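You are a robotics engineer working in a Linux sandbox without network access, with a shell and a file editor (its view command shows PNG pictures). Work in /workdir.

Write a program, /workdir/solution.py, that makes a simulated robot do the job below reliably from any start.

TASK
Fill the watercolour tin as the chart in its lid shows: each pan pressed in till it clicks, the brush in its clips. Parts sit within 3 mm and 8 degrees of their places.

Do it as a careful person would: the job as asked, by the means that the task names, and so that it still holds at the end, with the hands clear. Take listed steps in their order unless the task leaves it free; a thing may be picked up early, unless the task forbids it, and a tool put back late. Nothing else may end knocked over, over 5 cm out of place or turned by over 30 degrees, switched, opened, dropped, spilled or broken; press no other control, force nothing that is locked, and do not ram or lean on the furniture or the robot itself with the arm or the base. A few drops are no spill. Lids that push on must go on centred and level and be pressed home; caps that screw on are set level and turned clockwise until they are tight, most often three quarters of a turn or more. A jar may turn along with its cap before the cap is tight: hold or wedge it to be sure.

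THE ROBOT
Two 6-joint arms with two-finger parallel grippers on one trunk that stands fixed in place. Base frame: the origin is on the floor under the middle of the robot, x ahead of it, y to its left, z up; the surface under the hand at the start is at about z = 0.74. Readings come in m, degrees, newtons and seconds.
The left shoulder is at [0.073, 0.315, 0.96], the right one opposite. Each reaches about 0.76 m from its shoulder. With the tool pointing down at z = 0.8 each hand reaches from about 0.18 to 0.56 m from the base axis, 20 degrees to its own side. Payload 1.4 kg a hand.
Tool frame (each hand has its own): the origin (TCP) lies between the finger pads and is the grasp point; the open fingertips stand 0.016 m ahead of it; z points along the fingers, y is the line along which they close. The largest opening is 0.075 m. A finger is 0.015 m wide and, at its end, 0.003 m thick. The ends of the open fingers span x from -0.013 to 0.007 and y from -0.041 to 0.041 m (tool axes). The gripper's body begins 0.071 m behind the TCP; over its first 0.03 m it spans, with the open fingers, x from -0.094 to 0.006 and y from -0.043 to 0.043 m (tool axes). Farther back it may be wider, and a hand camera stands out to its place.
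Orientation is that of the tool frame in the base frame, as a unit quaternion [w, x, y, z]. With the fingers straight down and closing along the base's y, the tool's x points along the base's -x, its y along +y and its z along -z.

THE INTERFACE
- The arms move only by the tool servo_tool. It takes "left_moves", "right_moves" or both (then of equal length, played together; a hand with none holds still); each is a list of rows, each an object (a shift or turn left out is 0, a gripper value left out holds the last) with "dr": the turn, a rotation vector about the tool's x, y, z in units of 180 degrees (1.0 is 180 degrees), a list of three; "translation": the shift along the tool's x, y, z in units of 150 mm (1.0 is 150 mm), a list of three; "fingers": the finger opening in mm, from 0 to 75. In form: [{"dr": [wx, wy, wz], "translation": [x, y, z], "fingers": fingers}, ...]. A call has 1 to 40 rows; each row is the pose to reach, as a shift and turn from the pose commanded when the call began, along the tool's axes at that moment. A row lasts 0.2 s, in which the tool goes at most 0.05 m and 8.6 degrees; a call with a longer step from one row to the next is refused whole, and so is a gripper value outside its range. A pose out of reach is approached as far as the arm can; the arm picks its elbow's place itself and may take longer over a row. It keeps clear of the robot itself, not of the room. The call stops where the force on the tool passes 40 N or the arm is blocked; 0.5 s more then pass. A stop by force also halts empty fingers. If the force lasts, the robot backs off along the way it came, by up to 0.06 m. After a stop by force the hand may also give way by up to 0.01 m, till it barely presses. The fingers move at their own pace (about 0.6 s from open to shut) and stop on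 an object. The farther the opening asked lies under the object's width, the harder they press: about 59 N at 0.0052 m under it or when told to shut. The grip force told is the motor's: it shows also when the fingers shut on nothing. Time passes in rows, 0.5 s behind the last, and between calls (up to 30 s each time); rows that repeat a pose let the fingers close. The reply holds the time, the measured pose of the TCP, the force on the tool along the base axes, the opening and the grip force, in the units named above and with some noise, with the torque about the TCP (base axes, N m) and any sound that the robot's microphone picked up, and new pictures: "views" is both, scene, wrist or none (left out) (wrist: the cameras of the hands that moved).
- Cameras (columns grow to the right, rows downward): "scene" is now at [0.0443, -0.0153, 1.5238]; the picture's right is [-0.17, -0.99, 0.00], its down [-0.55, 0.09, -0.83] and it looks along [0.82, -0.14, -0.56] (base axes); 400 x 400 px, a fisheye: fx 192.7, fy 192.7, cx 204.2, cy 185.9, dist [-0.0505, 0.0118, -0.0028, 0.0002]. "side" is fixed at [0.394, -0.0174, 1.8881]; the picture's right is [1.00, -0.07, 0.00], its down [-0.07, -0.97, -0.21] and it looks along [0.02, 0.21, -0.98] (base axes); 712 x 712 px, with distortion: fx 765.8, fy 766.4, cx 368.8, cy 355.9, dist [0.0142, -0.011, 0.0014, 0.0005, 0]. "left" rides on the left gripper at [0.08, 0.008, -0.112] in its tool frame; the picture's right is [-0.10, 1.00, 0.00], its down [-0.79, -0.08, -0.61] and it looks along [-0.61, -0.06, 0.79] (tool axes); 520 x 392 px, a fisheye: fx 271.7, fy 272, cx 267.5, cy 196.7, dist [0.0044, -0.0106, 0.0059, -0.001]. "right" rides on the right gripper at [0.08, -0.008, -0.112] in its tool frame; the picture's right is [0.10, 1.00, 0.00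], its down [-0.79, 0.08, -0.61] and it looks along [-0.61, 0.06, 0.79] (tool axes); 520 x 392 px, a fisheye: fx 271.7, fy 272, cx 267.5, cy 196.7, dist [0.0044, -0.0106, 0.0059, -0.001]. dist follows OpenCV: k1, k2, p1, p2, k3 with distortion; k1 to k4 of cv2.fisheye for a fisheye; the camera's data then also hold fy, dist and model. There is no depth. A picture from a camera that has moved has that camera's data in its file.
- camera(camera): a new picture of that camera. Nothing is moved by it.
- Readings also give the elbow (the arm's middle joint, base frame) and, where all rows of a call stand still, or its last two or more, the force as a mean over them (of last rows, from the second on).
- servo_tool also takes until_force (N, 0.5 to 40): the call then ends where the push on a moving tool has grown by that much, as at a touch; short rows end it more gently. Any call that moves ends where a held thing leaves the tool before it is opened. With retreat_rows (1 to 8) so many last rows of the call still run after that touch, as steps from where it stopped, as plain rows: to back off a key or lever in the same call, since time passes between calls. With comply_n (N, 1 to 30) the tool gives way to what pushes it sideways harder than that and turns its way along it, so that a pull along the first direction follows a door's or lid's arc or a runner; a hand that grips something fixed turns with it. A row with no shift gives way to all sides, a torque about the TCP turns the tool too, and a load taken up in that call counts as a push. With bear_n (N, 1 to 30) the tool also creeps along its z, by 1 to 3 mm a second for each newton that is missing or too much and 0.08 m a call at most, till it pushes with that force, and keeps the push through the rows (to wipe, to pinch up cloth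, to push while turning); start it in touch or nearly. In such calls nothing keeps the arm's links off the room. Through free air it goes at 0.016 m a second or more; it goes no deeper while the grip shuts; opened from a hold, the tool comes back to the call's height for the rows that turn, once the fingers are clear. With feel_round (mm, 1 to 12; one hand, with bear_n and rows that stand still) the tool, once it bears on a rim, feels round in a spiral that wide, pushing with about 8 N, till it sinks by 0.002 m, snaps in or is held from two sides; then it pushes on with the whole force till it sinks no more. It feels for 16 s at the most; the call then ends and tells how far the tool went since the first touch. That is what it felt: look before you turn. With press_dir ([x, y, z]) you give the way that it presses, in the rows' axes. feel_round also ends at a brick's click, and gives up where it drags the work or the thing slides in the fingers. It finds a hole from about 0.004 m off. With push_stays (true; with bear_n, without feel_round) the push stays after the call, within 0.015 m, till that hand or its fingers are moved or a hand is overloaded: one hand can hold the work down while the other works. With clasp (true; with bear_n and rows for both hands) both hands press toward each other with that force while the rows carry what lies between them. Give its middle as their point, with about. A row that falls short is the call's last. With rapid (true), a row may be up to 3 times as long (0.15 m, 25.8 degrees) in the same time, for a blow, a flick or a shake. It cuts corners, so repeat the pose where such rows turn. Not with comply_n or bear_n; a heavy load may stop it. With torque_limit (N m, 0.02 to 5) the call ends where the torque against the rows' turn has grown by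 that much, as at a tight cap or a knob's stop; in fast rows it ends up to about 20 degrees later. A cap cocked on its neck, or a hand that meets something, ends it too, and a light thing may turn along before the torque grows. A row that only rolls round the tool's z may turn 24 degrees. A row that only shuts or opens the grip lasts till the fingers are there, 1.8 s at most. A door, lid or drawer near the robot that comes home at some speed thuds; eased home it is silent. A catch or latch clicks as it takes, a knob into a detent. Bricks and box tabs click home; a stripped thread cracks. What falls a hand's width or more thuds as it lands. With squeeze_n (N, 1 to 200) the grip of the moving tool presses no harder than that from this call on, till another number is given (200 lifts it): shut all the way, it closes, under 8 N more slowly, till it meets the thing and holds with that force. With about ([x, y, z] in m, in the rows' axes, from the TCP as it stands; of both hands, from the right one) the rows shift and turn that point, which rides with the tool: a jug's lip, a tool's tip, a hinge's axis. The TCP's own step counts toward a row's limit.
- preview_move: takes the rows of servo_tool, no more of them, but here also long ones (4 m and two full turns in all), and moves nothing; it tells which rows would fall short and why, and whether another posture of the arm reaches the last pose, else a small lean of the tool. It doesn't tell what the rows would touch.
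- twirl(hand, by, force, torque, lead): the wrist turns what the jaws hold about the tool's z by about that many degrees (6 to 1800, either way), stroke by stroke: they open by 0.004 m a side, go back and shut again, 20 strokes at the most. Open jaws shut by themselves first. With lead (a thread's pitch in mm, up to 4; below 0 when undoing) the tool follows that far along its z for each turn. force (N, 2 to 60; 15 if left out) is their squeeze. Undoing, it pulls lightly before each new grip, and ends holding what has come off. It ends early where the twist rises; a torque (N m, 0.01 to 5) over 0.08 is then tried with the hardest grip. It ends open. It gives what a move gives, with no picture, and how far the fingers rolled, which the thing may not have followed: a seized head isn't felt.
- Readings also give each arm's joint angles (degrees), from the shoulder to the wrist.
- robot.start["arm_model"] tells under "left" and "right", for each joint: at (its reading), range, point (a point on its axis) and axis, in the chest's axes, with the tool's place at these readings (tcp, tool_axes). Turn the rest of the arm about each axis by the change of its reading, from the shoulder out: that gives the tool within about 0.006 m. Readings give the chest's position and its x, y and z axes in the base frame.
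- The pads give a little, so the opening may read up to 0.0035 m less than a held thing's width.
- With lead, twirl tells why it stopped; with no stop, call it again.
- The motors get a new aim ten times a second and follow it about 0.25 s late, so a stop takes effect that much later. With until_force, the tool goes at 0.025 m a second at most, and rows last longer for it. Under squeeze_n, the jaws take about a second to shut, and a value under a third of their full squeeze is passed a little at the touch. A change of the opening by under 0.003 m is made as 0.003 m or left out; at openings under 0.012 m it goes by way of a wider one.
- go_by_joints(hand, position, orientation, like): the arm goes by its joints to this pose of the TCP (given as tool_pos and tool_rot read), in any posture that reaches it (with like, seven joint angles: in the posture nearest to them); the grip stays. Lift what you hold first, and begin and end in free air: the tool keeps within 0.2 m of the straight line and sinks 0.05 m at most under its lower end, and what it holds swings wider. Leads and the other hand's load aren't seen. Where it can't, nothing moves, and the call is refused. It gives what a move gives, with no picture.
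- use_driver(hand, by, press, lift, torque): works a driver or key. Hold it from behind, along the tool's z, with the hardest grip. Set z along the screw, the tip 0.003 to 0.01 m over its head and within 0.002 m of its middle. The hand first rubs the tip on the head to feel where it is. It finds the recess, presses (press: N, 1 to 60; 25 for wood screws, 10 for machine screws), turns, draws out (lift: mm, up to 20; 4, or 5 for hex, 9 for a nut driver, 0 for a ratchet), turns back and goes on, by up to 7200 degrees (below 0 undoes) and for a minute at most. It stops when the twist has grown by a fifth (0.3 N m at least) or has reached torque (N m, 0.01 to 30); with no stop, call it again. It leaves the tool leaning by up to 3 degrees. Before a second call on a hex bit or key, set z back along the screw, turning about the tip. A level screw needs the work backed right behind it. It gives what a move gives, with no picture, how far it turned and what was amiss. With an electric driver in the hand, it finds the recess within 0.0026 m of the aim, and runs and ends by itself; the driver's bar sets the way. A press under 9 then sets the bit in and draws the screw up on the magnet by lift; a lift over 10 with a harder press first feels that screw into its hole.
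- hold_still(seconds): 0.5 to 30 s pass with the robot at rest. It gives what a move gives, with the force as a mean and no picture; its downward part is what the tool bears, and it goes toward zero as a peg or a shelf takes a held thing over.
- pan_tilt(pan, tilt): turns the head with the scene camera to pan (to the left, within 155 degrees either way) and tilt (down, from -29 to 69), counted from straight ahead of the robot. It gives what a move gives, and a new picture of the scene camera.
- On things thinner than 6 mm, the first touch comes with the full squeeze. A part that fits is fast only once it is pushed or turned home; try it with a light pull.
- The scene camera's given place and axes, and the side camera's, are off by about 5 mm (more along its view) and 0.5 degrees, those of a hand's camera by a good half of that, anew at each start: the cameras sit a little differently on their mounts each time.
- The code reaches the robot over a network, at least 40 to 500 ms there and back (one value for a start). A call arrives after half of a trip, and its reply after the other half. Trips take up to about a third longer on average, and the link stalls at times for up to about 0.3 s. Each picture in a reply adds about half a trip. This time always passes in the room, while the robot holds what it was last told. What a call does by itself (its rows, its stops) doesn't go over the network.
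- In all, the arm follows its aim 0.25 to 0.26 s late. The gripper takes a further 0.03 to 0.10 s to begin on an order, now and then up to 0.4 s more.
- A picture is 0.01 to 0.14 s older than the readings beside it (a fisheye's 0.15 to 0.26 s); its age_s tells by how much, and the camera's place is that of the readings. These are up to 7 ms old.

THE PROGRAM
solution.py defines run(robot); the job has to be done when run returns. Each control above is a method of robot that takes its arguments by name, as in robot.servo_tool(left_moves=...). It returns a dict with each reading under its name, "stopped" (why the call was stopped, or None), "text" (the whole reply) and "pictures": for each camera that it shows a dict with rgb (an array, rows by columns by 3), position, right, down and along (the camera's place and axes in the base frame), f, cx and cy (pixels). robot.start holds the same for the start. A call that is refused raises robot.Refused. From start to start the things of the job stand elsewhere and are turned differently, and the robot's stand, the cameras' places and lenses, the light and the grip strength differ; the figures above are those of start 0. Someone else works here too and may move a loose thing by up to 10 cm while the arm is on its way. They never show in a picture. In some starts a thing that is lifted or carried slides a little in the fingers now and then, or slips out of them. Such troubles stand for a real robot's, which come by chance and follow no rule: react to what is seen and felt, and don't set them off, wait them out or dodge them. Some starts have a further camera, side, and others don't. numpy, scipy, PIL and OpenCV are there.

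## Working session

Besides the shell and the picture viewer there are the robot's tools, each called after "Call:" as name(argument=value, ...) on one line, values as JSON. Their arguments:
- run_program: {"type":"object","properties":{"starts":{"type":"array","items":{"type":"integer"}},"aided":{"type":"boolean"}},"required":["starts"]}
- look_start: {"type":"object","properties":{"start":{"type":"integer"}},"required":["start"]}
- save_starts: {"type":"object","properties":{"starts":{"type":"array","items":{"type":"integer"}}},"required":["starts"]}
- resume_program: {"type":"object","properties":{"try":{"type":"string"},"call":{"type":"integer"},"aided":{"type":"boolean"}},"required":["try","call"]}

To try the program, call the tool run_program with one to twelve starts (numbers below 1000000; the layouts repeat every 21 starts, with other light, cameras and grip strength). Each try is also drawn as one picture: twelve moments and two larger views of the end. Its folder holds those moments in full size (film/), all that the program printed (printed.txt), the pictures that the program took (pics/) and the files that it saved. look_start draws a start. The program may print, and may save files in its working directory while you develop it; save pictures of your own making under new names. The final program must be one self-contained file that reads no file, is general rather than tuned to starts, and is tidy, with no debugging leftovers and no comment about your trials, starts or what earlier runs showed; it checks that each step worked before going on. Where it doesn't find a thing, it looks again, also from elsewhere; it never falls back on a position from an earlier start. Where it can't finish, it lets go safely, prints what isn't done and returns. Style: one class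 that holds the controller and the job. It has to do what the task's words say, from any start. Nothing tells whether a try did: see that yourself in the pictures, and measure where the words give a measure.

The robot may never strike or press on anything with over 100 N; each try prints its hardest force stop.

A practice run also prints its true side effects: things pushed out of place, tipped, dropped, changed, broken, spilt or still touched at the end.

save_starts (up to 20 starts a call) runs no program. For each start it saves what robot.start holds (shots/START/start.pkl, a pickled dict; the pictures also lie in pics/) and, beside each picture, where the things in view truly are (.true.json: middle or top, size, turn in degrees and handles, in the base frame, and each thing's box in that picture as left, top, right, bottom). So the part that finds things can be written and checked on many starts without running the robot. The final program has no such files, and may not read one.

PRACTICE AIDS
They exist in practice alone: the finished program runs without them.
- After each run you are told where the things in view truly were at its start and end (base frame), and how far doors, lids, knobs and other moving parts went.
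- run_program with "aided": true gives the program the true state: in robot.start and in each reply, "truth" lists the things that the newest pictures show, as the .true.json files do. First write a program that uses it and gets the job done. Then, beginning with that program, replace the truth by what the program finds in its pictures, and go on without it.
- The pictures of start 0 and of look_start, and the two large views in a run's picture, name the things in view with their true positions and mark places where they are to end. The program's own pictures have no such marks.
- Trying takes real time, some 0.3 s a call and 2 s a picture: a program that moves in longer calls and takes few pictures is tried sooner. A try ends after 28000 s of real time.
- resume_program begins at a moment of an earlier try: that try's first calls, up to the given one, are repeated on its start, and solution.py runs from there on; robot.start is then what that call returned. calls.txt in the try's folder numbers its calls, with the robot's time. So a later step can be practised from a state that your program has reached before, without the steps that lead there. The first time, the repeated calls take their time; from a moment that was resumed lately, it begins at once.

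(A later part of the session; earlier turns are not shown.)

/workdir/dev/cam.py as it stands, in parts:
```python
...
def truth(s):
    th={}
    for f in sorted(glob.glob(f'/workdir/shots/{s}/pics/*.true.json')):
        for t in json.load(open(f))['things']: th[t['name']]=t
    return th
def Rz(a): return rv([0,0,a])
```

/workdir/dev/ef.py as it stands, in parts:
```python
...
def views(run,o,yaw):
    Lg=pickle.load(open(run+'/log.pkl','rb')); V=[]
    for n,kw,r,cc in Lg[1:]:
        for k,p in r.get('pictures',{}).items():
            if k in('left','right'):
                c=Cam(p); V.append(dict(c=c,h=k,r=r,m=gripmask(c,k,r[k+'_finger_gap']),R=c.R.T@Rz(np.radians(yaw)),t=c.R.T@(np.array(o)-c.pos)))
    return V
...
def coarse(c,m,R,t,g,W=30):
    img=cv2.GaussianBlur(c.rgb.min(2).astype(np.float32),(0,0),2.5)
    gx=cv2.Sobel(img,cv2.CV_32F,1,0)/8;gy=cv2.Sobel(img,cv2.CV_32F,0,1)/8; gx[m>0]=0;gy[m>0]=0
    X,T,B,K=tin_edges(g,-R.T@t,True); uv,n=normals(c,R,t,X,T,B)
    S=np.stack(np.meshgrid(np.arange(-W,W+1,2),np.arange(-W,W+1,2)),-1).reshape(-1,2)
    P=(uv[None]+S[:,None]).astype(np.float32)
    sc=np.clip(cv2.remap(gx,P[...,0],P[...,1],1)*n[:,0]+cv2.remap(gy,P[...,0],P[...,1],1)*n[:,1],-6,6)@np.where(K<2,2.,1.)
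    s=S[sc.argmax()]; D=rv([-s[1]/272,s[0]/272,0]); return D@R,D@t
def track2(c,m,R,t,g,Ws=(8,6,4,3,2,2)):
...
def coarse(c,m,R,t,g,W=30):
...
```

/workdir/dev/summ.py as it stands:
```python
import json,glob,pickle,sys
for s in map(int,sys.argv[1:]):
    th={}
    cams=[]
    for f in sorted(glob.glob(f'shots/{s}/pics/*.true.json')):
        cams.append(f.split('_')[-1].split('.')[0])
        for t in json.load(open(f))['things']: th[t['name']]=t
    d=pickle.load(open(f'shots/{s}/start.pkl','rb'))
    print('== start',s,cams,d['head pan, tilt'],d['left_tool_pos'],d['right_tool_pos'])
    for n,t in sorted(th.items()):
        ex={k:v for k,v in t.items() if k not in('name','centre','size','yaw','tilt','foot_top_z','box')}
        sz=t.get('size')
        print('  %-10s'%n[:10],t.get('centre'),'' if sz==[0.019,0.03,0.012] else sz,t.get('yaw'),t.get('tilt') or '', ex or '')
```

```bash
cd /workdir; cat dev/ef.py; cat dev/pf.py; cat dev/pba.py; cat dev/tile.py; cat dev/ba4.py
```

```text
from cam import *
from scipy.optimize import least_squares
def prof(img,uv,n,W,step=0.5,wide=(-1,0,1)):
    s=np.arange(-W,W+1e-6,step); t=np.stack([-n[:,1],n[:,0]],1)
    acc=0
    for w in wide:
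        P=(uv[:,None]+n[:,None]*s[None,:,None]+w*t[:,None]).astype(np.float32)
        acc=acc+cv2.remap(img,P[...,0],P[...,1],cv2.INTER_CUBIC,borderMode=cv2.BORDER_REPLICATE)
    return s,acc/len(wide)
def findedge(img,uv,n,W):
    s,p=prof(img,uv,n,W+1.5)
    d=(p[:,2:]-p[:,:-2]); s=s[1:-1]
    w=d*np.exp(-0.5*(s/W)**2); k=np.clip(w[:,2:-2].argmax(1)+2,1,len(s)-2); i=np.arange(len(k))
    a,b,c=d[i,k-1],d[i,k],d[i,k+1]
    off=np.clip(0.5*(a-c)/np.minimum(a-2*b+c,-1e-6),-1,1)
    return s[k]+0.5*off,b
G0=dict(hx=.101,hy=.044,zf=.002,zt=.013,lid=112.,cn=.008,cx=0.,cp=.022,cw=.018,u0=.048,u1=.070)
def lidpt(g,x,u,n):
    a=np.radians(180-g['lid']); return np.stack([x,.046+u*np.cos(a)+n*np.sin(a)+0*x,.013+u*np.sin(a)-n*np.cos(a)+0*x],-1)
def tin_edges(g,eye,chart=True):
    X=[];T=[];B=[];K=[]
    def add(a,b,br,m,k):
        t=(np.arange(m)+.5)/m; a=np.array(a);b=np.array(b)
        X.append(a+(b-a)*t[:,None]); T.append(np.tile((b-a)/np.linalg.norm(b-a),(m,1))); B.append(np.tile(br,(m,1))); K.extend([k]*m)
    for s in (-1,1):
        z=g['zf'] if s*eye[0]<g['hx'] else g['zt']
        add((s*g['hx'],-.036,z),(s*g['hx'],.036,z),(-s,0,0),16,0)
        z=g['zf'] if s*eye[1]<g['hy'] else g['zt']
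        add((-.093,s*g['hy'],z),(.093,s*g['hy'],z),(0,-s,0),40,1)
    if chart:
        du=lidpt(g,np.array(0.),1,0)-lidpt(g,np.array(0.),0,0)
        for i in range(8):
            xc=g['cx']+(i-3.5)*g['cp']
            for s in (-1,1):
                x=np.array(xc+s*g['cw']/2)
                add(lidpt(g,x,g['u0']+.002,g['cn']),lidpt(g,x,g['u1']-.002,g['cn']),(s,0,0),4,2)
                u=g['u1'] if s>0 else g['u0']
                add(lidpt(g,np.array(xc-.007),u,g['cn']),lidpt(g,np.array(xc+.007),u,g['cn']),s*du,4,3)
    return np.vstack(X),np.vstack(T),np.vstack(B),np.array(K)
def white(c): return cv2.GaussianBlur(c.rgb.min(2).astype(np.float32),(0,0),0.7)
def normals(c,R,t,X,T,B):
    f=lambda X:c.pc(X@R.T+t)
    uv=f(X); d=f(X+1e-4*T)-uv; n=np.stack([-d[:,1],d[:,0]],1); n/=np.linalg.norm(n,axis=1)[:,None]+1e-12
    n*=np.sign(((f(X+1e-4*B)-uv)*n).sum(1))[:,None]
    return uv,n
def gripmask(c,hand,gap):
    m=np.zeros(c.rgb.shape[:2],np.uint8)
    Rc=np.array([[-.1 if hand=='left' else .1,1,0],[-.79,-.08 if hand=='left' else .08,-.61],[-.61,-.06 if hand=='left' else .06,.79]]).T
    pc=np.array([.08,.008 if hand=='left' else -.008,-.112])
    for s in (-1,1):
        P=np.array([(x,s*(gap/2+y),z) for (xs,ys,z) in (((-.012,.009),(-.003,.006),.018),((-.07,.009),(-.003,.034),-.06),((-.03,.009),(-.003,.022),-.025)) for x in xs for y in ys])
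        cv2.fillConvexPoly(m,cv2.convexHull(c.pc((P-pc)@Rc).astype(np.int32)),1)
    m[285:]=1
    yy,xx=np.mgrid[:m.shape[0],:m.shape[1]]; m[np.hypot(xx-c.c[0],yy-c.c[1])>275]=1
    m[:2]=1;m[:,:2]=1;m[:,-2:]=1
    return m
def visible(m,uv):
    u=np.clip(np.round(uv[:,0]).astype(int),0,m.shape[1]-1);v=np.clip(np.round(uv[:,1]).astype(int),0,m.shape[0]-1); return m[v,u]==0
def track(c,m,R,t,g,chart,Ws=(14,10,6,4,3,2,2)):
    img=white(c)
    for W in Ws:
        X,T,B,K=tin_edges(g,-R.T@t,chart); uv,n=normals(c,R,t,X,T,B); ok=visible(m,uv)
        o,st=findedge(img,uv,n,W if W<4 else W); ok&=st>4
        if W>4: ok&=K<2
        tgt=uv+n*o[:,None]
        f=lambda x:((c.pc(X[ok]@(rv(x[:3])@R).T+t+x[3:])-tgt[ok])*n[ok]).sum(1)
        x=least_squares(lambda x:np.r_[f(x),x[:3]*10,x[3:]*50],np.zeros(6),loss='cauchy',f_scale=W/4,x_scale=[1,1,1,.1,.1,.1]).x
        R=rv(x[:3])@R;t=t+x[3:]
    return R,t,dict(ok=ok,tgt=tgt,n=n,res=f(x),K=K)
def views(run,o,yaw):
    Lg=pickle.load(open(run+'/log.pkl','rb')); V=[]
    for n,kw,r,cc in Lg[1:]:
        for k,p in r.get('pictures',{}).items():
            if k in('left','right'):
                c=Cam(p); V.append(dict(c=c,h=k,r=r,m=gripmask(c,k,r[k+'_finger_gap']),R=c.R.T@Rz(np.radians(yaw)),t=c.R.T@(np.array(o)-c.pos)))
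    return V
def grid(a,x0,y1,ppm,xs,ys):
    for x in xs: cv2.putText(a,str(x),(int((x-x0)*ppm)-10,12),0,0.4,(0,255,255)); cv2.line(a,(int((x-x0)*ppm),14),(int((x-x0)*ppm),24),(0,255,255))
    for y in ys: cv2.putText(a,str(y),(0,int((y1-y)*ppm)+4),0,0.4,(0,255,255)); cv2.line(a,(30,int((y1-y)*ppm)),(40,int((y1-y)*ppm)),(0,255,255))
def coarse(c,m,R,t,g,W=30):
    img=cv2.GaussianBlur(c.rgb.min(2).astype(np.float32),(0,0),2.5)
    gx=cv2.Sobel(img,cv2.CV_32F,1,0)/8;gy=cv2.Sobel(img,cv2.CV_32F,0,1)/8; gx[m>0]=0;gy[m>0]=0
    X,T,B,K=tin_edges(g,-R.T@t,True); uv,n=normals(c,R,t,X,T,B)
    S=np.stack(np.meshgrid(np.arange(-W,W+1,2),np.arange(-W,W+1,2)),-1).reshape(-1,2)
    P=(uv[None]+S[:,None]).astype(np.float32)
    sc=np.clip(cv2.remap(gx,P[...,0],P[...,1],1)*n[:,0]+cv2.remap(gy,P[...,0],P[...,1],1)*n[:,1],-6,6)@np.where(K<2,2.,1.)
    s=S[sc.argmax()]; D=rv([-s[1]/272,s[0]/272,0]); return D@R,D@t
def track2(c,m,R,t,g,Ws=(8,6,4,3,2,2)):
    img=white(c); R0,t0=R,t
    for W in Ws:
        X,T,B,K=tin_edges(g,-R.T@t,True); uv,n=normals(c,R,t,X,T,B); ok=visible(m,uv)
        o,st=findedge(img,uv,n,W); ok&=st>4
        tgt=uv+n*o[:,None]
        f=lambda x:((c.pc(X[ok]@(rv(x[:3])@R).T+t+x[3:])-tgt[ok])*n[ok]).sum(1)
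        x=least_squares(lambda x:np.r_[f(x),x[:3]*20*W,x[3:]*100*W],np.zeros(6),loss='soft_l1',f_scale=W/4,x_scale=[1,1,1,.1,.1,.1]).x
        R=rv(x[:3])@R;t=t+x[3:]
    return R,t,dict(ok=ok,tgt=tgt,n=n,res=f(x),K=K)
def tin_edges(g,eye,chart=True):
    X=[];T=[];B=[];K=[]
    def add(a,b,br,m,k):
        t=(np.arange(m)+.5)/m; a=np.array(a);b=np.array(b)
        X.append(a+(b-a)*t[:,None]); T.append(np.tile((b-a)/np.linalg.norm(b-a),(m,1))); B.append(np.tile(br,(m,1))); K.extend([k]*m)
    for s in (-1,1):
        x,z=(g['hx'],g['zf']) if s*eye[0]<.1 else (g['hxt'],g['zt'])
        add((s*x,-.036,z),(s*x,.036,z),(-s,0,0),16,0)
        y,z=(g['hy'],g['zf']) if s*eye[1]<.045 else (g['hyt'],g['zt'])
        add((-.093,s*y,z),(.093,s*y,z),(0,-s,0),30,1)
        if s*eye[0]<.1: add((s*g['ox'],-.036,g['zt']),(s*g['ox'],.036,g['zt']),(s,0,0),8,6)
        if s<0 and s*eye[1]<.045: add((-.093,s*g['oy'],g['zt']),(.093,s*g['oy'],g['zt']),(0,s,0),16,7)
    P=lambda x,u,n:lidpt(g,np.array(x,float),u,n)
    du=P(0,1,0)-P(0,0,0)
    for i in range(8):
        xc=g['cx']+(i-3.5)*g['cp']
        for s in (-1,1):
            x=xc+s*g['cw']/2
            add(P(x,g['u0']+.002,g['cn']),P(x,g['u1']-.002,g['cn']),(s,0,0),4,2)
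            u=g['u1'] if s>0 else g['u0']
            add(P(xc-.007,u,g['cn']),P(xc+.007,u,g['cn']),s*du,4,3)
    ue=(eye-P(0,0,0))@du
    for s in (-1,1):
        x,n=(g['px'],g['cn']) if s*eye[0]<.09 else (g['rx'],g['rn'])
        add(P(s*x,.012,n),P(s*x,.08,n),(-s,0,0),10,4)
    u,n=(g['p0'],g['cn']); add(P(-.09,u,n),P(.09,u,n),du,16,5)
    u,n=(g['p1'],g['cn']) if ue<.07 else (g['r1'],g['rn']); add(P(-.09,u,n),P(.09,u,n),-du,16,8)
    return np.vstack(X),np.vstack(T),np.vstack(B),np.array(K)
COL=np.array([[240,180,20],[240,105,28],[205,35,40],[110,52,135],[45,72,170],[45,130,60],[135,68,35],[42,36,38]],float)
def coarse(c,m,R,t,g,W=30):
    img=cv2.GaussianBlur(c.rgb.min(2).astype(np.float32),(0,0),2.5)
    gx=cv2.Sobel(img,cv2.CV_32F,1,0)/8;gy=cv2.Sobel(img,cv2.CV_32F,0,1)/8; gx[m>0]=0;gy[m>0]=0
    X,T,B,K=tin_edges(g,-R.T@t,True); uv,n=normals(c,R,t,X,T,B)
    S=np.stack(np.meshgrid(np.arange(-W,W+1,2),np.arange(-W,W+1,2)),-1).reshape(-1,2)
    P=(uv[None]+S[:,None]).astype(np.float32)
    sc=np.clip(cv2.remap(gx,P[...,0],P[...,1],1)*n[:,0]+cv2.remap(gy,P[...,0],P[...,1],1)*n[:,1],-6,6)@np.where(K<2,2.,1.)
    uv=c.pc(lidpt(g,(np.arange(8)-3.5)*.022,.055,g['cn'])@R.T+t); P=(uv[None]+S[:,None]).astype(np.float32)
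    col=cv2.remap(c.rgb,P[...,0],P[...,1],1).astype(float)+15; C=COL+15
    d=np.linalg.norm(col/col.sum(-1,keepdims=True)-C/C.sum(-1,keepdims=True),axis=-1)
    sc+=150*(np.exp(-(d/.08)**2)[:,:7]).sum(1)
    s=S[sc.argmax()]; D=rv([-s[1]/272,s[0]/272,0]); return D@R,D@t
from ef import *
from scipy.special import ndtr
LIN=((np.arange(256)/255)**2.2).astype(np.float32)
SG=np.array([[x,y,z] for x in(-1,1) for y in(-1,1) for z in(-1,1)],float)
FACES=np.array([[0,1,3,2],[4,6,7,5],[0,4,5,1],[2,3,7,6],[0,2,6,4],[1,5,7,3]])
def boxcover(rays,V,sig):
    # V: 8 corners in camera frame. returns coverage per face (6,N)
    P=V[FACES]; n=np.cross(P[:,1]-P[:,0],P[:,2]-P[:,0]); vis=(n*P[:,0]).sum(1)<0
    out=np.zeros((6,len(rays)))
    E=np.cross(np.roll(P,-1,1),P)[vis]; E/=np.linalg.norm(E,axis=-1,keepdims=True)
    C=ndtr(E@rays.T/sig)
    out[vis]=np.clip(C[:,0]+C[:,2]-1,0,1)*np.clip(C[:,1]+C[:,3]-1,0,1)
    return out
P0=dict(hx=.0095,hy=.015,hz=.0055,tap=0.,px=.0083,py=.0138,ph=.001,sig=1.)
def layers(rays,R,t,g):
    sig=g['sig']/272
    body=SG*[g['hx'],g['hy'],g['hz']]; body[:,:2]-=g['tap']*SG[:,:2]*(SG[:,2:]<0); body[:,2]+=g['hz']-.006
    paint=SG*[g['px'],g['py'],g['ph']/2]+[0,0,2*g['hz']-.006+g['ph']/2]
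    B=boxcover(rays,body@R.T+t,sig); Pn=boxcover(rays,paint@R.T+t,sig)
    a=Pn.sum(0); b=B.sum(0)
    rim=np.clip(B[5]-a,0,1); tot=np.clip(B[:5].sum(0)+rim+a,0,1)
    return np.vstack([B[:5],rim,Pn[:4].sum(0),Pn[5]]),1-tot
def setup(c,m,R,t,g,ring=3):
    uv=c.pc((SG*[.0095,.015,.006])@R.T+t); M=np.zeros(c.rgb.shape[:2],np.uint8); cv2.fillConvexPoly(M,cv2.convexHull(np.round(uv).astype(np.int32)),1)
    M=cv2.dilate(M,cv2.getStructuringElement(cv2.MORPH_ELLIPSE,(2*ring+1,)*2))&(1-m)
    v,u=np.nonzero(M); px=np.stack([u,v],1).astype(float); d=px-uv.mean(0); a=np.arctan2(d[:,1],d[:,0])
    K=12; bg=np.clip(1-abs((a[None]*K/2/np.pi-np.arange(K)[:,None]+K/2)%K-K/2),0,1)
    return c.rayc(px),LIN[c.rgb[v,u]].astype(float),bg,px
def resid(S,R,t,g,ret=False):
    rays,I,bg,px=S; L,o=layers(rays,R,t,g); A=np.vstack([L,bg*o]).T
    w=1/np.sqrt(I.mean(1)+.03)[:,None]
    Aw=A*w; col=np.linalg.solve(Aw.T@Aw+1e-3*np.eye(A.shape[1]),Aw.T@(I*w))
    if ret: return A@col,col
    return ((A@col-I)*w).ravel()
import sys; sys.path.insert(0,'dev')
from pf import *
np.set_printoptions(suppress=True,linewidth=200,precision=2)
V,g0=pickle.load(open('dev/ba4.pkl','rb'))
T=truth(21); Rt=Rz(np.radians(-85)); o=np.array([.527,.088,.74])
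g=dict(P0); obs=[]
for nm in('gamboge','lampblack','rose','umber','cadmium','mauve','turquoise','viridian'):
    p=T[nm+' pan']; Rp=Rt.T@Rz(np.radians(p['yaw'])); tp=Rt.T@(np.array(p['centre'])-o)
    for i,v in enumerate(V):
        if i==13: continue
        R=v['R1']@Rp;t=v['R1']@tp+v['t1']; uv=v['c'].pc((SG*[.012,.018,.008])@R.T+t)
        if visible(v['m'],uv).all() and np.linalg.norm(t)<.24 and np.hypot(*(uv.mean(0)-v['c'].c))<230: obs.append(dict(v=v,i=i,nm=nm,R=R,t=t,R0=R,t0=t))
print(len(obs))
names=['hx','hz','tap','px','py','ph']
for it in range(12):
    n=len(names); Hh=np.zeros((n+7*len(obs),)*2); gr=np.zeros(len(Hh))
    for j,ob in enumerate(obs):
        S=setup(ob['v']['c'],ob['v']['m'],ob['R'],ob['t'],g,4 if it<4 else 3); ob['S']=S; ob.setdefault('sig',1.3)
        f=lambda y,g=g:resid(S,rv(y[:3]*.01)@ob['R'],ob['t']+y[3:6]*1e-3,{**g,'sig':ob['sig']+y[6]})
        r=f(np.zeros(7)); Jm=np.stack([(f(np.zeros(7),{**g,k:g[k]+2e-5})-r)/.02*(it>=3) for k in names]+[(f(e*.02)-r)/.02 for e in np.eye(7)],1)
        w=1/(1+(r/.04)**2); idx=np.r_[np.arange(n),n+7*j+np.arange(7)]
        Hh[np.ix_(idx,idx)]+=Jm.T@(Jm*w[:,None]); gr[idx]-=Jm.T@(r*w); ob['rms']=r.std()
    x=np.linalg.solve(Hh+.02*np.eye(len(Hh)),gr)
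    for k,nm in enumerate(names): g[nm]+=x[k]*1e-3
    for j,ob in enumerate(obs): y=x[n+7*j:][:7]; ob['R']=rv(y[:3]*.01)@ob['R']; ob['t']=ob['t']+y[3:6]*1e-3; ob['sig']=max(.5,ob['sig']+y[6])
    if it%4==3: print({k:round(float(v)*1e3,2) for k,v in g.items()})
ims=[]
for ob in obs:
    print(ob['nm'][:5],ob['i'],'d %.3f'%np.linalg.norm(ob['t']),'rot',np.degrees(lg(ob['R0'].T@ob['R'])),'dt',ob['R0'].T@(ob['t']-ob['t0'])*1e3,'dist %.1f'%((np.linalg.norm(ob['t'])-np.linalg.norm(ob['t0']))*1e3),'sig %.2f rms %.3f'%(ob['sig'],ob['rms']))
    S=ob['S']; Im,_=resid(S,ob['R'],ob['t'],{**g,'sig':ob['sig']},True); im=ob['v']['c'].rgb.copy(); px=S[3].astype(int); im2=im.copy(); im2[px[:,1],px[:,0]]=255*np.clip(Im,0,1)**(1/2.2)
    u,v=px.mean(0); ims.append(cv2.resize(np.vstack([cv2.getRectSubPix(a,(70,70),(int(u)+.5,int(v)+.5)) for a in(im,im2)]),None,fx=3,fy=3,interpolation=0))
cv2.imwrite('dev/t.png',np.hstack(ims[:9])[...,::-1])
import sys,cv2,numpy as np
# usage: tile.py out cols scale files...
out,cols,sc=sys.argv[1],int(sys.argv[2]),float(sys.argv[3])
ims=[]
for f in sys.argv[4:]:
    crop=None
    if '@' in f: f,c=f.split('@'); crop=list(map(int,c.split(',')))
    im=cv2.imread(f)
    if crop: im=im[crop[1]:crop[3],crop[0]:crop[2]]
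    im=cv2.resize(im,None,fx=sc,fy=sc,interpolation=cv2.INTER_CUBIC if sc>=1 else cv2.INTER_AREA)
    cv2.putText(im,f.split('/')[-1][:-4],(4,14),0,0.5,(0,255,255),1); ims.append(im)
H=max(i.shape[0] for i in ims);W=max(i.shape[1] for i in ims)
ims=[cv2.copyMakeBorder(i,0,H-i.shape[0],0,W-i.shape[1],cv2.BORDER_CONSTANT) for i in ims]
while len(ims)%cols: ims.append(np.zeros_like(ims[0]))
cv2.imwrite(out,np.vstack([np.hstack(ims[i:i+cols]) for i in range(0,len(ims),cols)]))
import sys; sys.path.insert(0,'dev')
from ef import *
np.set_printoptions(suppress=True,linewidth=200,precision=2)
import ef
ef.white=white=lambda c: cv2.GaussianBlur((255*(c.rgb.min(2)/255)**2.2).astype(np.float32),(0,0),0.7)
V=views('runs/005_start21',[.527,.088,.74],-85)+views('runs/004_start0',[.527,.088,.74],-85)[:8]
g=dict(G0,hx=.101,hy=.044,hxt=.101,hyt=.044,ox=.103,oy=.046,zf=.003,u0=.039,u1=.070,cw=.019,cn=.007,bias=0,px=.1,rx=.101,rn=0.,p0=.003,p1=.089,r1=.09)
for v in V:
    R,t=coarse(v['c'],v['m'],v['R'],v['t'],g); v['R1'],v['t1']=R,t
names=['hx','hy','hxt','hyt','zf','zt','lid','cn','cx','cp','cw','u0','u1','bias','px','rx','rn','p0','p1','r1','ox','oy']
U=lambda nm:1 if nm in('lid','bias') else 1e-3
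def res(v,g,y):
    d=v['d']; ok=d['ok']; X=tin_edges(g,d['eye'])[0]
    return ((v['c'].pc(X[ok]@(rv(y[:3]*.01)@v['R1']).T+v['t1']+y[3:]*1e-3)-d['tgt'][ok])*d['n'][ok]).sum(1)+g['bias']
for it in range(14):
    A=[];b=[];Ks=[]; n=len(names)
    for i,v in enumerate(V):
        if it<4: v['R1'],v['t1'],_=track2(v['c'],v['m'],v['R1'],v['t1'],g,(8,6,4,3) if it<1 else (3,2))
        c=v['c']; R,t=v['R1'],v['t1']; eye=-R.T@t
        X,T,B,K=tin_edges(g,eye); uv,nn=normals(c,R,t,X,T,B); ok=visible(v['m'],uv); o,st=findedge(white(c),uv,nn,3 if it<6 else 1.5); ok&=st>5
        v['d']=dict(ok=ok,tgt=uv+nn*o[:,None],n=nn,eye=eye,K=K)
        r=res(v,g,np.zeros(6)); v['r0']=r; Jm=np.zeros((len(r),n+6*len(V)))
        for k,nm in enumerate(names): Jm[:,k]=(res(v,{**g,nm:g[nm]+.01*U(nm)},np.zeros(6))-r)/.01
        for k in range(6): Jm[:,n+6*i+k]=(res(v,g,np.eye(6)[k]*.01)-r)/.01
        w=1/np.sqrt(1+(r/max(.2,1.5*.7**it))**2); A.append(Jm*w[:,None]); b.append(-r*w); Ks.append(K[ok])
    A=np.vstack(A);b=np.concatenate(b); Hh=A.T@A+1e-2*np.eye(A.shape[1]); gr=A.T@b
    for nm,val in (('zt',.013),('ox',.103),('lid',112)):
        k=names.index(nm); Hh[k,k]+=1e5; gr[k]+=1e5*(val-g[nm])/U(nm)
    x=np.linalg.solve(Hh,gr)
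    for k,nm in enumerate(names): g[nm]+=x[k]*U(nm)
    for i,v in enumerate(V): y=x[n+6*i:][:6]; v['R1']=rv(y[:3]*.01)@v['R1'];v['t1']=v['t1']+y[3:]*1e-3
    r=np.concatenate([v['r0'] for v in V]); Ks=np.concatenate(Ks)
    if it in(3,13): print(np.median(abs(r)).round(3),{k:round(float(v/U(k)),2) for k,v in g.items()},[(k,np.median(abs(r[Ks==k])).round(2).item()) for k in range(9)])
for i,v in enumerate(V):
    d=v['d']; Rt=Rz(np.radians(-85)); o=np.array([.527,.088,.74]); Rc=Rt@v['R1'].T; pc=o-Rc@v['t1']
    tcp=np.array(v['r'][v['h']+'_tool_pos']); tt=pc+Rc@v['c'].R.T@(tcp-v['c'].pos)
    print(i,v['h'],d['ok'].sum(),np.median(abs(v['r0'])).round(2),'rot',np.degrees(lg(Rc@v['c'].R.T)),'cam',(pc-v['c'].pos)*1e3,'tcp',(tt-tcp)*1e3)
pickle.dump((V,g),open('dev/ba4.pkl','wb'))
```

```bash
cd /workdir; P=runs/008_start26/pics; python3 dev/tile.py dev/m1.png 3 1 $P/054_left.png $P/059_left.png $P/069_left.png $P/071_left.png $P/072_left.png $P/075_left.png $P/090_right.png $P/093_right.png $P/100_right.png; cat runs/008_start26/printed.txt | head -70
```

```text
5 pulse 0.8 [-0.05 -0.07  0.19 -0.03 -0.02  0.01] [-0.2  0.5 -0.2]
6 pulse 1.0 [-0.05 -0.14  0.31 -0.03  0.08  0.01] [-0.4  0.9 -0.2]
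7 pulse 1.1 [-0.05 -0.08  0.2  -0.01  0.08  0.01] [-0.2  0.8 -0.2]
8 pulse 1.2 [-0.05 -0.08  0.2  -0.01  0.08  0.01] [-0.2  0.8 -0.2]
9 pulse 1.3 [-0.06 -0.14  0.3  -0.05  0.09  0.01] [-0.2  0.9 -0.2]
10 pulse 1.4 [-0.05 -0.02  0.03 -0.01  0.09  0.  ] [ 0.3  0.5 -0.1]
11 pulse 1.5 [-0.1  -0.19  0.09 -0.02  0.1   0.  ] [0.8 0.8 1.1]
12 pulse 1.6 [-0.06 -0.03 -0.36 -0.    0.29  0.  ] [2.1 0.2 1.4]
13 pulse 1.6 [-0.07 -0.09 -0.2  -0.01  0.39  0.  ] [1.9 0.8 1.3]
14 pulse 1.8 [-0.06 -0.12 -0.07 -0.01  0.59  0.  ] [1.7 1.5 0.9]
15 pulse 2.0 [-0.03 -0.08 -0.09  0.1   0.91 -0.  ] [1.7 2.4 0.8]
16 pulse 1.5 [-0.06 -0.05 -0.16  0.11  0.99  0.  ] [2.  2.7 0.7]
17 pulse 1.3 [-0.12 -0.2   0.19  0.08  1.01 -0.  ] [1.5 3.7 0.6]
18 pulse -0.8 [-0.14  0.03  1.    0.08  0.98  0.01] [-2.2  5.8 -4.2]
19 pulse -1.0 [-0.13  0.06  1.02  0.18  0.91 -0.  ] [-2.7  6.  -4.4]
20 pulse -1.1 [-0.17  0.14  0.91  0.18  0.89  0.  ] [-2.4  6.  -4.6]
21 pulse -1.2 [-0.18  0.03  1.13  0.12  0.89  0.  ] [-2.8  6.3 -4.5]
22 pulse -1.3 [-0.17  0.1   0.98  0.17  0.89  0.  ] [-2.5  6.1 -4.5]
23 pulse -1.4 [-0.18  0.1   0.97  0.17  0.89  0.  ] [-2.4  6.1 -4.5]
24 pulse -1.5 [-0.14  0.04  1.09  0.16  0.91 -0.  ] [-2.8  6.1 -4.5]
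25 pulse -1.6 [-0.13  0.13  0.91  0.19  0.91 -0.  ] [-2.5  5.8 -4.5]
26 pulse -1.6 [-0.02  0.07  1.33  0.19  0.81 -0.  ] [-4.7  5.7 -5.6]
27 pulse -1.8 [-0.05  0.04  1.41 -0.02  0.58  0.01] [-4.4  4.9 -5.7]
28 pulse -2.0 [-0.07  0.07  1.33 -0.1   0.39  0.  ] [-4.1  4.3 -5.7]
29 pulse -1.5 [-0.08  0.15  1.2  -0.14  0.3   0.  ] [-3.6  3.9 -5.9]
30 pulse -1.3 [-0.11 -0.05  1.5  -0.23  0.21  0.  ] [-4.   4.1 -5.4]
31 long 0.8 [-0.1   0.05  1.41 -0.22  0.2   0.  ] [-4.   4.  -5.9]
32 long 0.9 [-0.07  0.03  1.52 -0.18  0.29  0.  ] [-4.6  4.3 -6. ]
33 long 1.0 [-0.05 -0.02  1.61 -0.18  0.38  0.  ] [-4.8  4.5 -5.9]
34 long 1.1 [-0.03  0.14  1.22 -0.09  0.51 -0.  ] [-3.8  4.3 -5.8]
35 long 1.2 [-0.09  0.11  1.51 -0.1   0.7   0.  ] [-4.3  5.7 -6.6]
36 long 1.3 [-0.1   0.12  1.5   0.08  1.1   0.  ] [-4.2  7.2 -6.7]
37 long 1.4 [-0.14  0.03  1.61  0.1   1.42 -0.  ] [-3.9  8.5 -6.4]
38 long -0.8 [-0.11  0.18  1.79  0.1   1.5  -0.  ] [-5.   9.1 -8.2]
39 long -0.9 [-0.09  0.15  1.64  0.12  1.5  -0.  ] [-4.6  8.6 -7.5]
40 long -1.0 [-0.16  0.15  1.63  0.11  1.39  0.  ] [-4.3  8.7 -7.4]
41 long -1.1 [-0.17  0.14  1.63  0.02  1.29  0.  ] [-4.1  8.4 -7.4]
42 long -1.2 [-0.18  0.14  1.64  0.02  1.19 -0.  ] [-4.3  8.2 -7.4]
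43 long -1.3 [-0.19  0.12  1.73  0.03  1.1  -0.  ] [-4.7  8.3 -7.5]
44 long -1.4 [-0.23  0.11  1.79 -0.12  0.71 -0.  ] [-4.6  7.4 -7.7]
45 play 1 [ 0.    0.15  2.02 -0.01  1.1   0.2 ] [-6.5  7.4 -8.9]
46 play 1 [0.05 0.12 2.19 0.37 1.52 0.4 ] [-8.   9.1 -9. ]
47 play 1 [0.06 0.14 2.09 0.46 1.82 0.7 ] [-7.6  9.6 -8.9]
48 play 1 [0.1  0.13 2.22 0.81 2.2  1.  ] [-9.1 11.1 -8.9]
49 play -1 [-0.09  0.14  2.35  0.54  1.8   0.6 ] [-8.5 11.5 -9.6]
50 play -1 [-0.27  0.23  2.18  0.45  1.39  0.31] [-7.3 11.3 -9.7]
51 play -1 [-0.48  0.19  2.29  0.19  0.99 -0.1 ] [-6.5 11.7 -9.8]
52 play -1 [-0.61  0.22  2.22  0.11  0.6  -0.4 ] [-6.  11.6 -9.8]
53 play 1 [-0.46  0.24  2.19  0.56  0.99 -0.09] [-7.6 12.1 -9.6]
54 play 1 [-0.3   0.21  2.2   0.79  1.4   0.2 ] [-8.5 12.4 -9.3]
55 play 1 [-0.17  0.21  2.22  1.12  1.79  0.6 ] [-9.9 12.9 -9.1]
```

View /workdir/dev/m1.png

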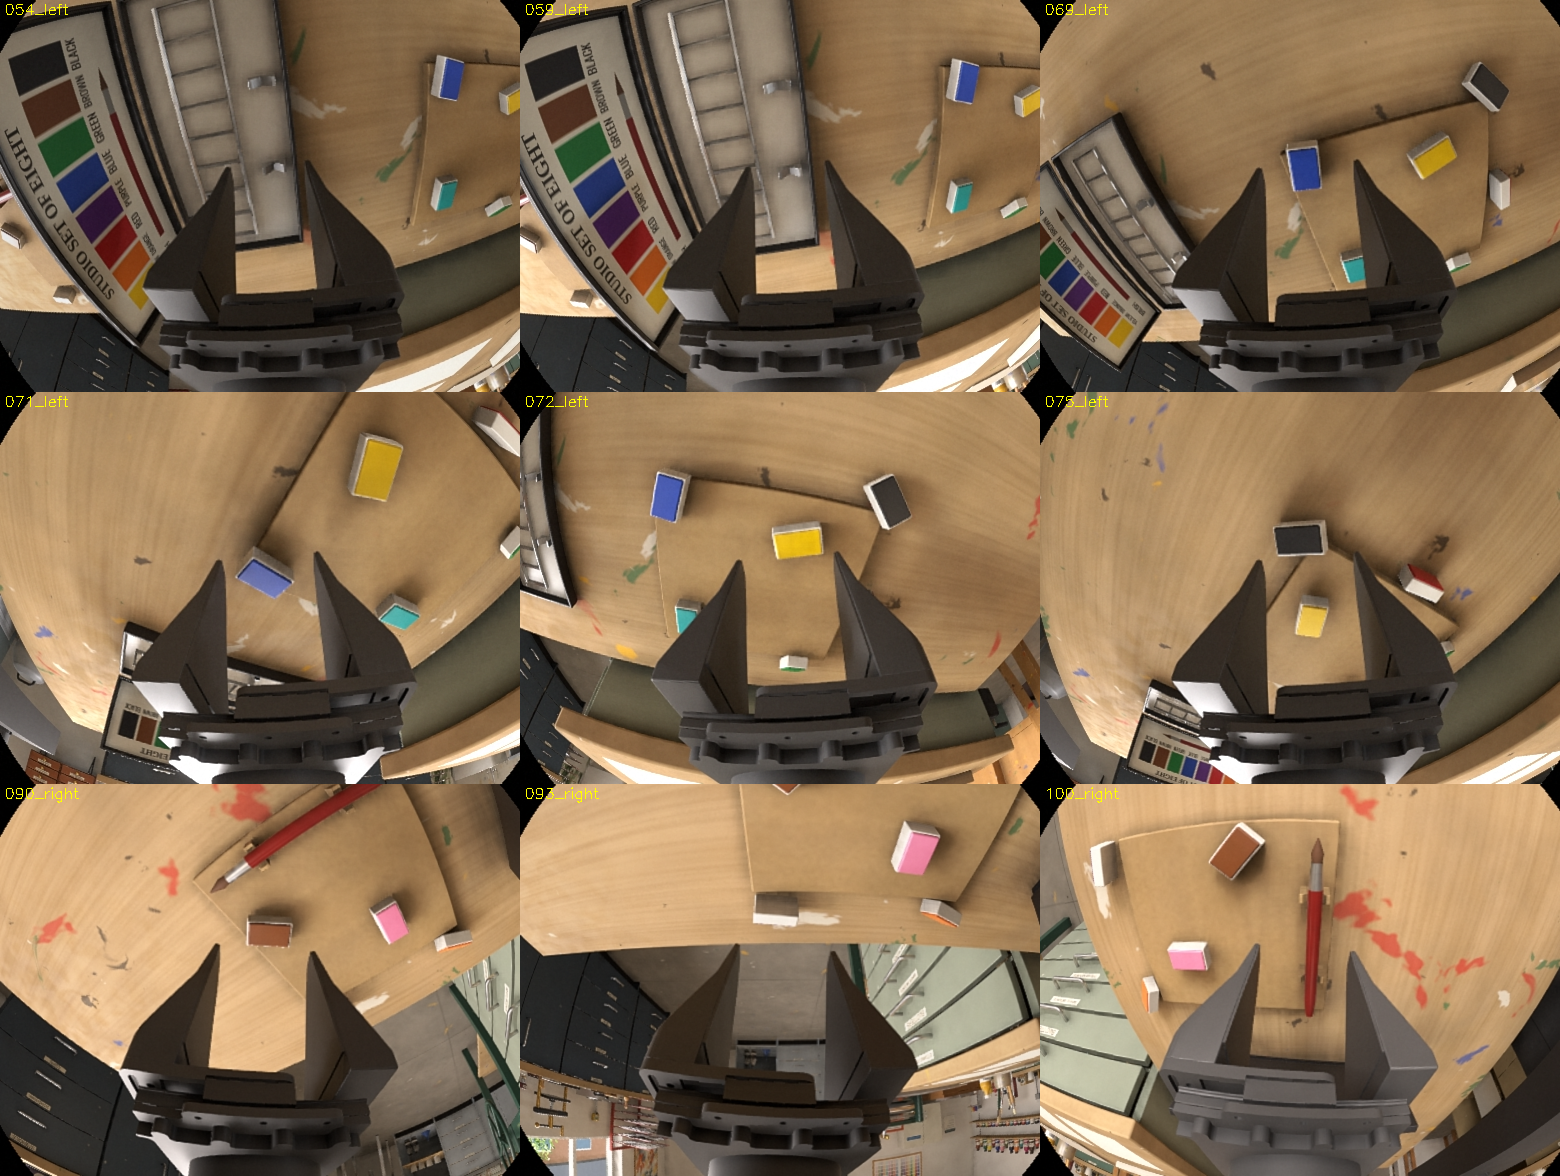

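```bash
cd /workdir; export OMP_NUM_THREADS=1; python3 dev/summ.py 5; cat > dev/an2.py <<'E'
import sys; sys.path.insert(0,'dev')
from ef import *
import ef
np.set_printoptions(suppress=True,linewidth=200,precision=2)
ef.white=white=lambda c: cv2.GaussianBlur((255*(c.rgb.min(2)/255)**2.2).astype(np.float32),(0,0),0.7)
_,g=pickle.load(open('dev/ba4.pkl','rb'))
T=truth(26); t=T['watercolour tin'] if 'watercolour tin' in T else [v for k,v in T.items() if 'tin' in k][0]
print(t)
o=np.array([*t['centre'][:2],.74]); yaw=t['yaw']; Rt=Rz(np.radians(yaw))
V=views('runs/008_start26',o,yaw)[:11]
st=pickle.load(open('runs/008_start26/log.pkl','rb'))[0][2]; a=Arm(st,'left')
R,tt=None,None
for i,v in enumerate(V):
    R,tt=coarse(v['c'],v['m'],v['R'],v['t'],g)
    R,tt,d=track2(v['c'],v['m'],R,tt,g); R,tt,d=track2(v['c'],v['m'],R,tt,g,(3,2,2))
    Rc=Rt@R.T; pc=o-Rc@tt; tcp=np.array(v['r']['left_tool_pos']); tr=pc+Rc@v['c'].R.T@(tcp-v['c'].pos)
    print(i,d['ok'].sum(),np.median(abs(d['res'])).round(2),'q',np.array(v['r']['left_joint angles'])[J],'rot',np.degrees(lg(Rc@v['c'].R.T)),'tcp',tcp*1e3,(tr-tcp)*1e3)
    v['R1']=R;v['t1']=tt
pickle.dump(V,open('dev/an2.pkl','wb'))
E
python3 dev/an2.py
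```

```text
== start 5 ['left', 'right', 'scene', 'side'] [-4.5, 49.8] [0.2671, 0.5827, 0.9553] [0.2914, -0.4109, 0.9511]
  brush boar [0.488, -0.17, 0.751] [0.15, 0.15, 0.023] -90.0  
  cadmium pa [0.574, -0.105, 0.75]  157.0 46 
  cobalt pan [0.424, 0.197, 0.754]  78.0  
  crimson pa [0.495, 0.345, 0.749]  -54.0 90 
  gamboge pa [0.443, 0.281, 0.754]  19.0  
  lampblack  [0.406, 0.33, 0.751]  127.0 19 
  mauve pan  [0.579, -0.23, 0.749]  -5.0 90 
  pan board  [0.489, 0.257, 0.744] [0.15, 0.15, 0.008] -91.0  
  rose pan   [0.518, -0.151, 0.754]  -90.0  
  travel bru [0.426, -0.17, 0.762] [0.132, 0.009, 0.009] -90.0 2 
  umber pan  [0.473, -0.227, 0.754]  -42.0  
  viridian p [0.569, 0.301, 0.753]  85.0 31 
  watercolou [0.44, 0.035, 0.746] [0.206, 0.092, 0.013] 176.0  
  watercolou [0.435, -0.036, 0.795] None None  {'handles': [[0.434, -0.051, 0.837]], 'moves': 'turns', 'axis': [1.0, -0.06, 0.0], 'pivot': [0.437, -0.012, 0.753], 'now': 112.0, 'shut_open': [0.0, 112.0]}
{'name': 'watercolour tin', 'centre': [0.44, 0.035, 0.746], 'size': [0.206, 0.092, 0.013], 'yaw': 176.0, 'tilt': 0, 'foot_top_z': [0.74, 0.753], 'box': [282, 326, 448, 471]}
0 168 0.13 q [30.6 67.1 41.8 73.4 91.7 26.4] rot [ 1.94  1.33 -1.92] tcp [453.1  50.6 800.9] [ 2.15  7.39 -0.45]
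1 174 0.14 q [30.7 67.1 42.  73.8 92.1 26.6] rot [ 1.85  1.24 -1.91] tcp [451.6  52.3 800.8] [ 2.84  7.34 -0.32]
2 168 0.16 q [30.7 67.1 41.9 73.9 92.4 26.9] rot [ 1.89  1.22 -1.97] tcp [452.   52.8 800.9] [ 3.03  6.94 -0.31]
3 170 0.16 q [30.7 67.1 42.  74.2 92.8 27.2] rot [ 1.83  1.26 -1.94] tcp [450.5  54.3 800.9] [ 3.14  7.36 -0.1 ]
4 174 0.18 q [30.5 67.1 42.1 73.9 92.4 26.8] rot [ 1.76  1.22 -2.11] tcp [451.1  54.7 800.2] [ 2.03  5.82 -0.39]
5 170 0.18 q [30.3 67.2 42.  73.9 92.  26.5] rot [ 1.88  1.33 -2.25] tcp [452.3  54.5 800.1] [ 0.96  5.45 -0.48]
6 174 0.14 q [30.1 67.2 42.1 73.6 91.6 26.1] rot [ 1.92  1.3  -2.21] tcp [453.1  54.9 800. ] [ 1.27  5.37 -0.06]
7 175 0.17 q [30.  67.2 42.  73.5 91.2 25.8] rot [ 1.87  1.38 -2.19] tcp [453.6  54.8 800. ] [ 0.89  5.4  -0.16]
8 181 0.21 q [30.1 67.2 42.  74.  91.6 26.1] rot [ 1.67  1.17 -1.99] tcp [452.   55.3 800.2] [ 1.7   6.43 -0.82]
9 175 0.19 q [30.3 67.2 42.  74.2 92.  26.4] rot [ 1.75  1.32 -2.01] tcp [451.1  55.6 800.5] [ 3.17  7.28 -0.38]
10 171 0.19 q [30.4 67.2 42.  74.5 92.4 26.8] rot [ 1.81  1.3  -2.01] tcp [449.7  56.1 800.7] [ 3.03  7.35 -0.12]
```

```bash
cd /workdir; export OMP_NUM_THREADS=1; P=runs/008_start26/pics; python3 dev/tile.py dev/m1.png 2 4 $P/054_left.png@120,0,320,250 $P/062_left.png@120,0,320,250; cat > dev/an3.py <<'E'
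import sys; sys.path.insert(0,'dev')
from ef import *
np.set_printoptions(suppress=True,linewidth=200,precision=2)
V,g=pickle.load(open('dev/ba4.pkl','rb'))
print({k:round(float(v),4) for k,v in g.items()})
for i,v in enumerate(V): print(i,v['h'],(-v['R1'].T@v['t1'])*1e3)
V=pickle.load(open('dev/an2.pkl','rb'))
for i,v in enumerate(V): print(i,v['h'],(-v['R1'].T@v['t1'])*1e3)
E
python3 dev/an3.py
```

```text
{'hx': 0.1001, 'hy': 0.043, 'zf': 0.0054, 'zt': 0.013, 'lid': 112.0, 'cn': 0.0059, 'cx': 0.0, 'cp': 0.022, 'cw': 0.0194, 'u0': 0.0401, 'u1': 0.0719, 'hxt': 0.1001, 'hyt': 0.043, 'ox': 0.103, 'oy': 0.0463, 'bias': -0.1165, 'px': 0.0979, 'rx': 0.0978, 'rn': 0.0064, 'p0': 0.0077, 'p1': 0.0892, 'r1': 0.0894}
0 left [ -19.71 -130.22  202.18]
1 left [-131.35  -16.15  167.87]
2 left [-78.07  -6.6  170.53]
3 left [-40.88 -16.02 163.82]
4 left [-86.86 -96.37 176.01]
5 left [ -57.94 -137.97  127.45]
6 left [  55.12 -132.54  224.11]
7 left [ 89.62 -68.03 232.44]
8 left [ 53.92 -44.83 185.56]
9 left [ 75.55 -42.49 189.35]
10 left [ 57.43 -68.07 246.08]
11 right [  91.01 -157.82  202.77]
12 right [159.84 -76.28 170.77]
13 right [  72.39 -187.94  108.39]
14 right [  25.91 -188.42  213.91]
15 left [ -51.65 -220.87  292.1 ]
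16 left [ -16.51 -164.18  231.97]
17 left [ -14.53 -145.85  178.97]
18 left [ -11.16 -141.13  181.07]
19 left [ -10.54 -140.44  180.81]
20 left [-85.91 -22.01 246.94]
21 left [-111.3     5.36  208.24]
22 left [-112.02    6.45  177.72]
0 left [ 60.71 -26.28 175.58]
1 left [ 61.36 -26.52 176.02]
2 left [ 61.3  -26.07 175.8 ]
3 left [ 62.28 -26.18 176.09]
4 left [ 62.33 -26.48 175.17]
5 left [ 61.84 -27.05 175.48]
6 left [ 60.84 -28.23 175.59]
7 left [ 60.11 -29.67 175.71]
8 left [ 61.12 -30.05 175.62]
9 left [ 60.68 -29.81 176.22]
10 left [ 61.73 -28.66 176.61]
```

View /workdir/dev/m1.png

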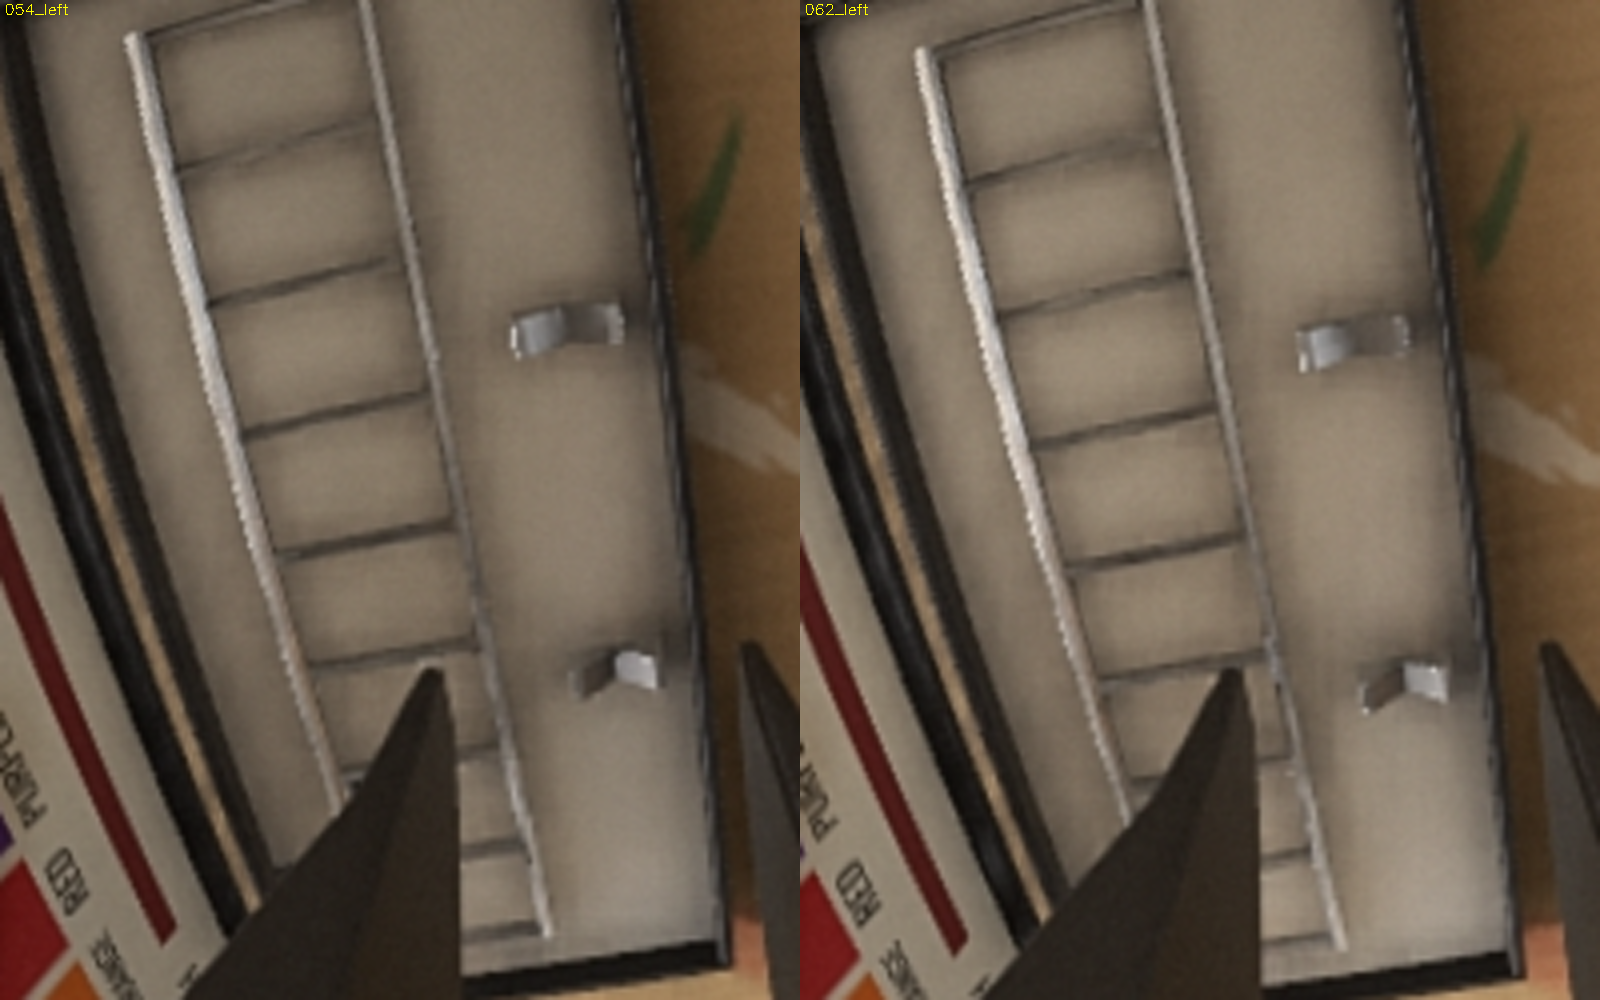

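```bash
cd /workdir; F=""; for s in 1 2 3 4 6 7 8 9 10 11 12 13 14 15 16 17 18 19 20 100; do F="$F shots/$s/pics/000_side.png@200,180,660,560"; done; python3 dev/tile.py dev/m1.png 5 0.8 $F
```

```text
(no output)
```

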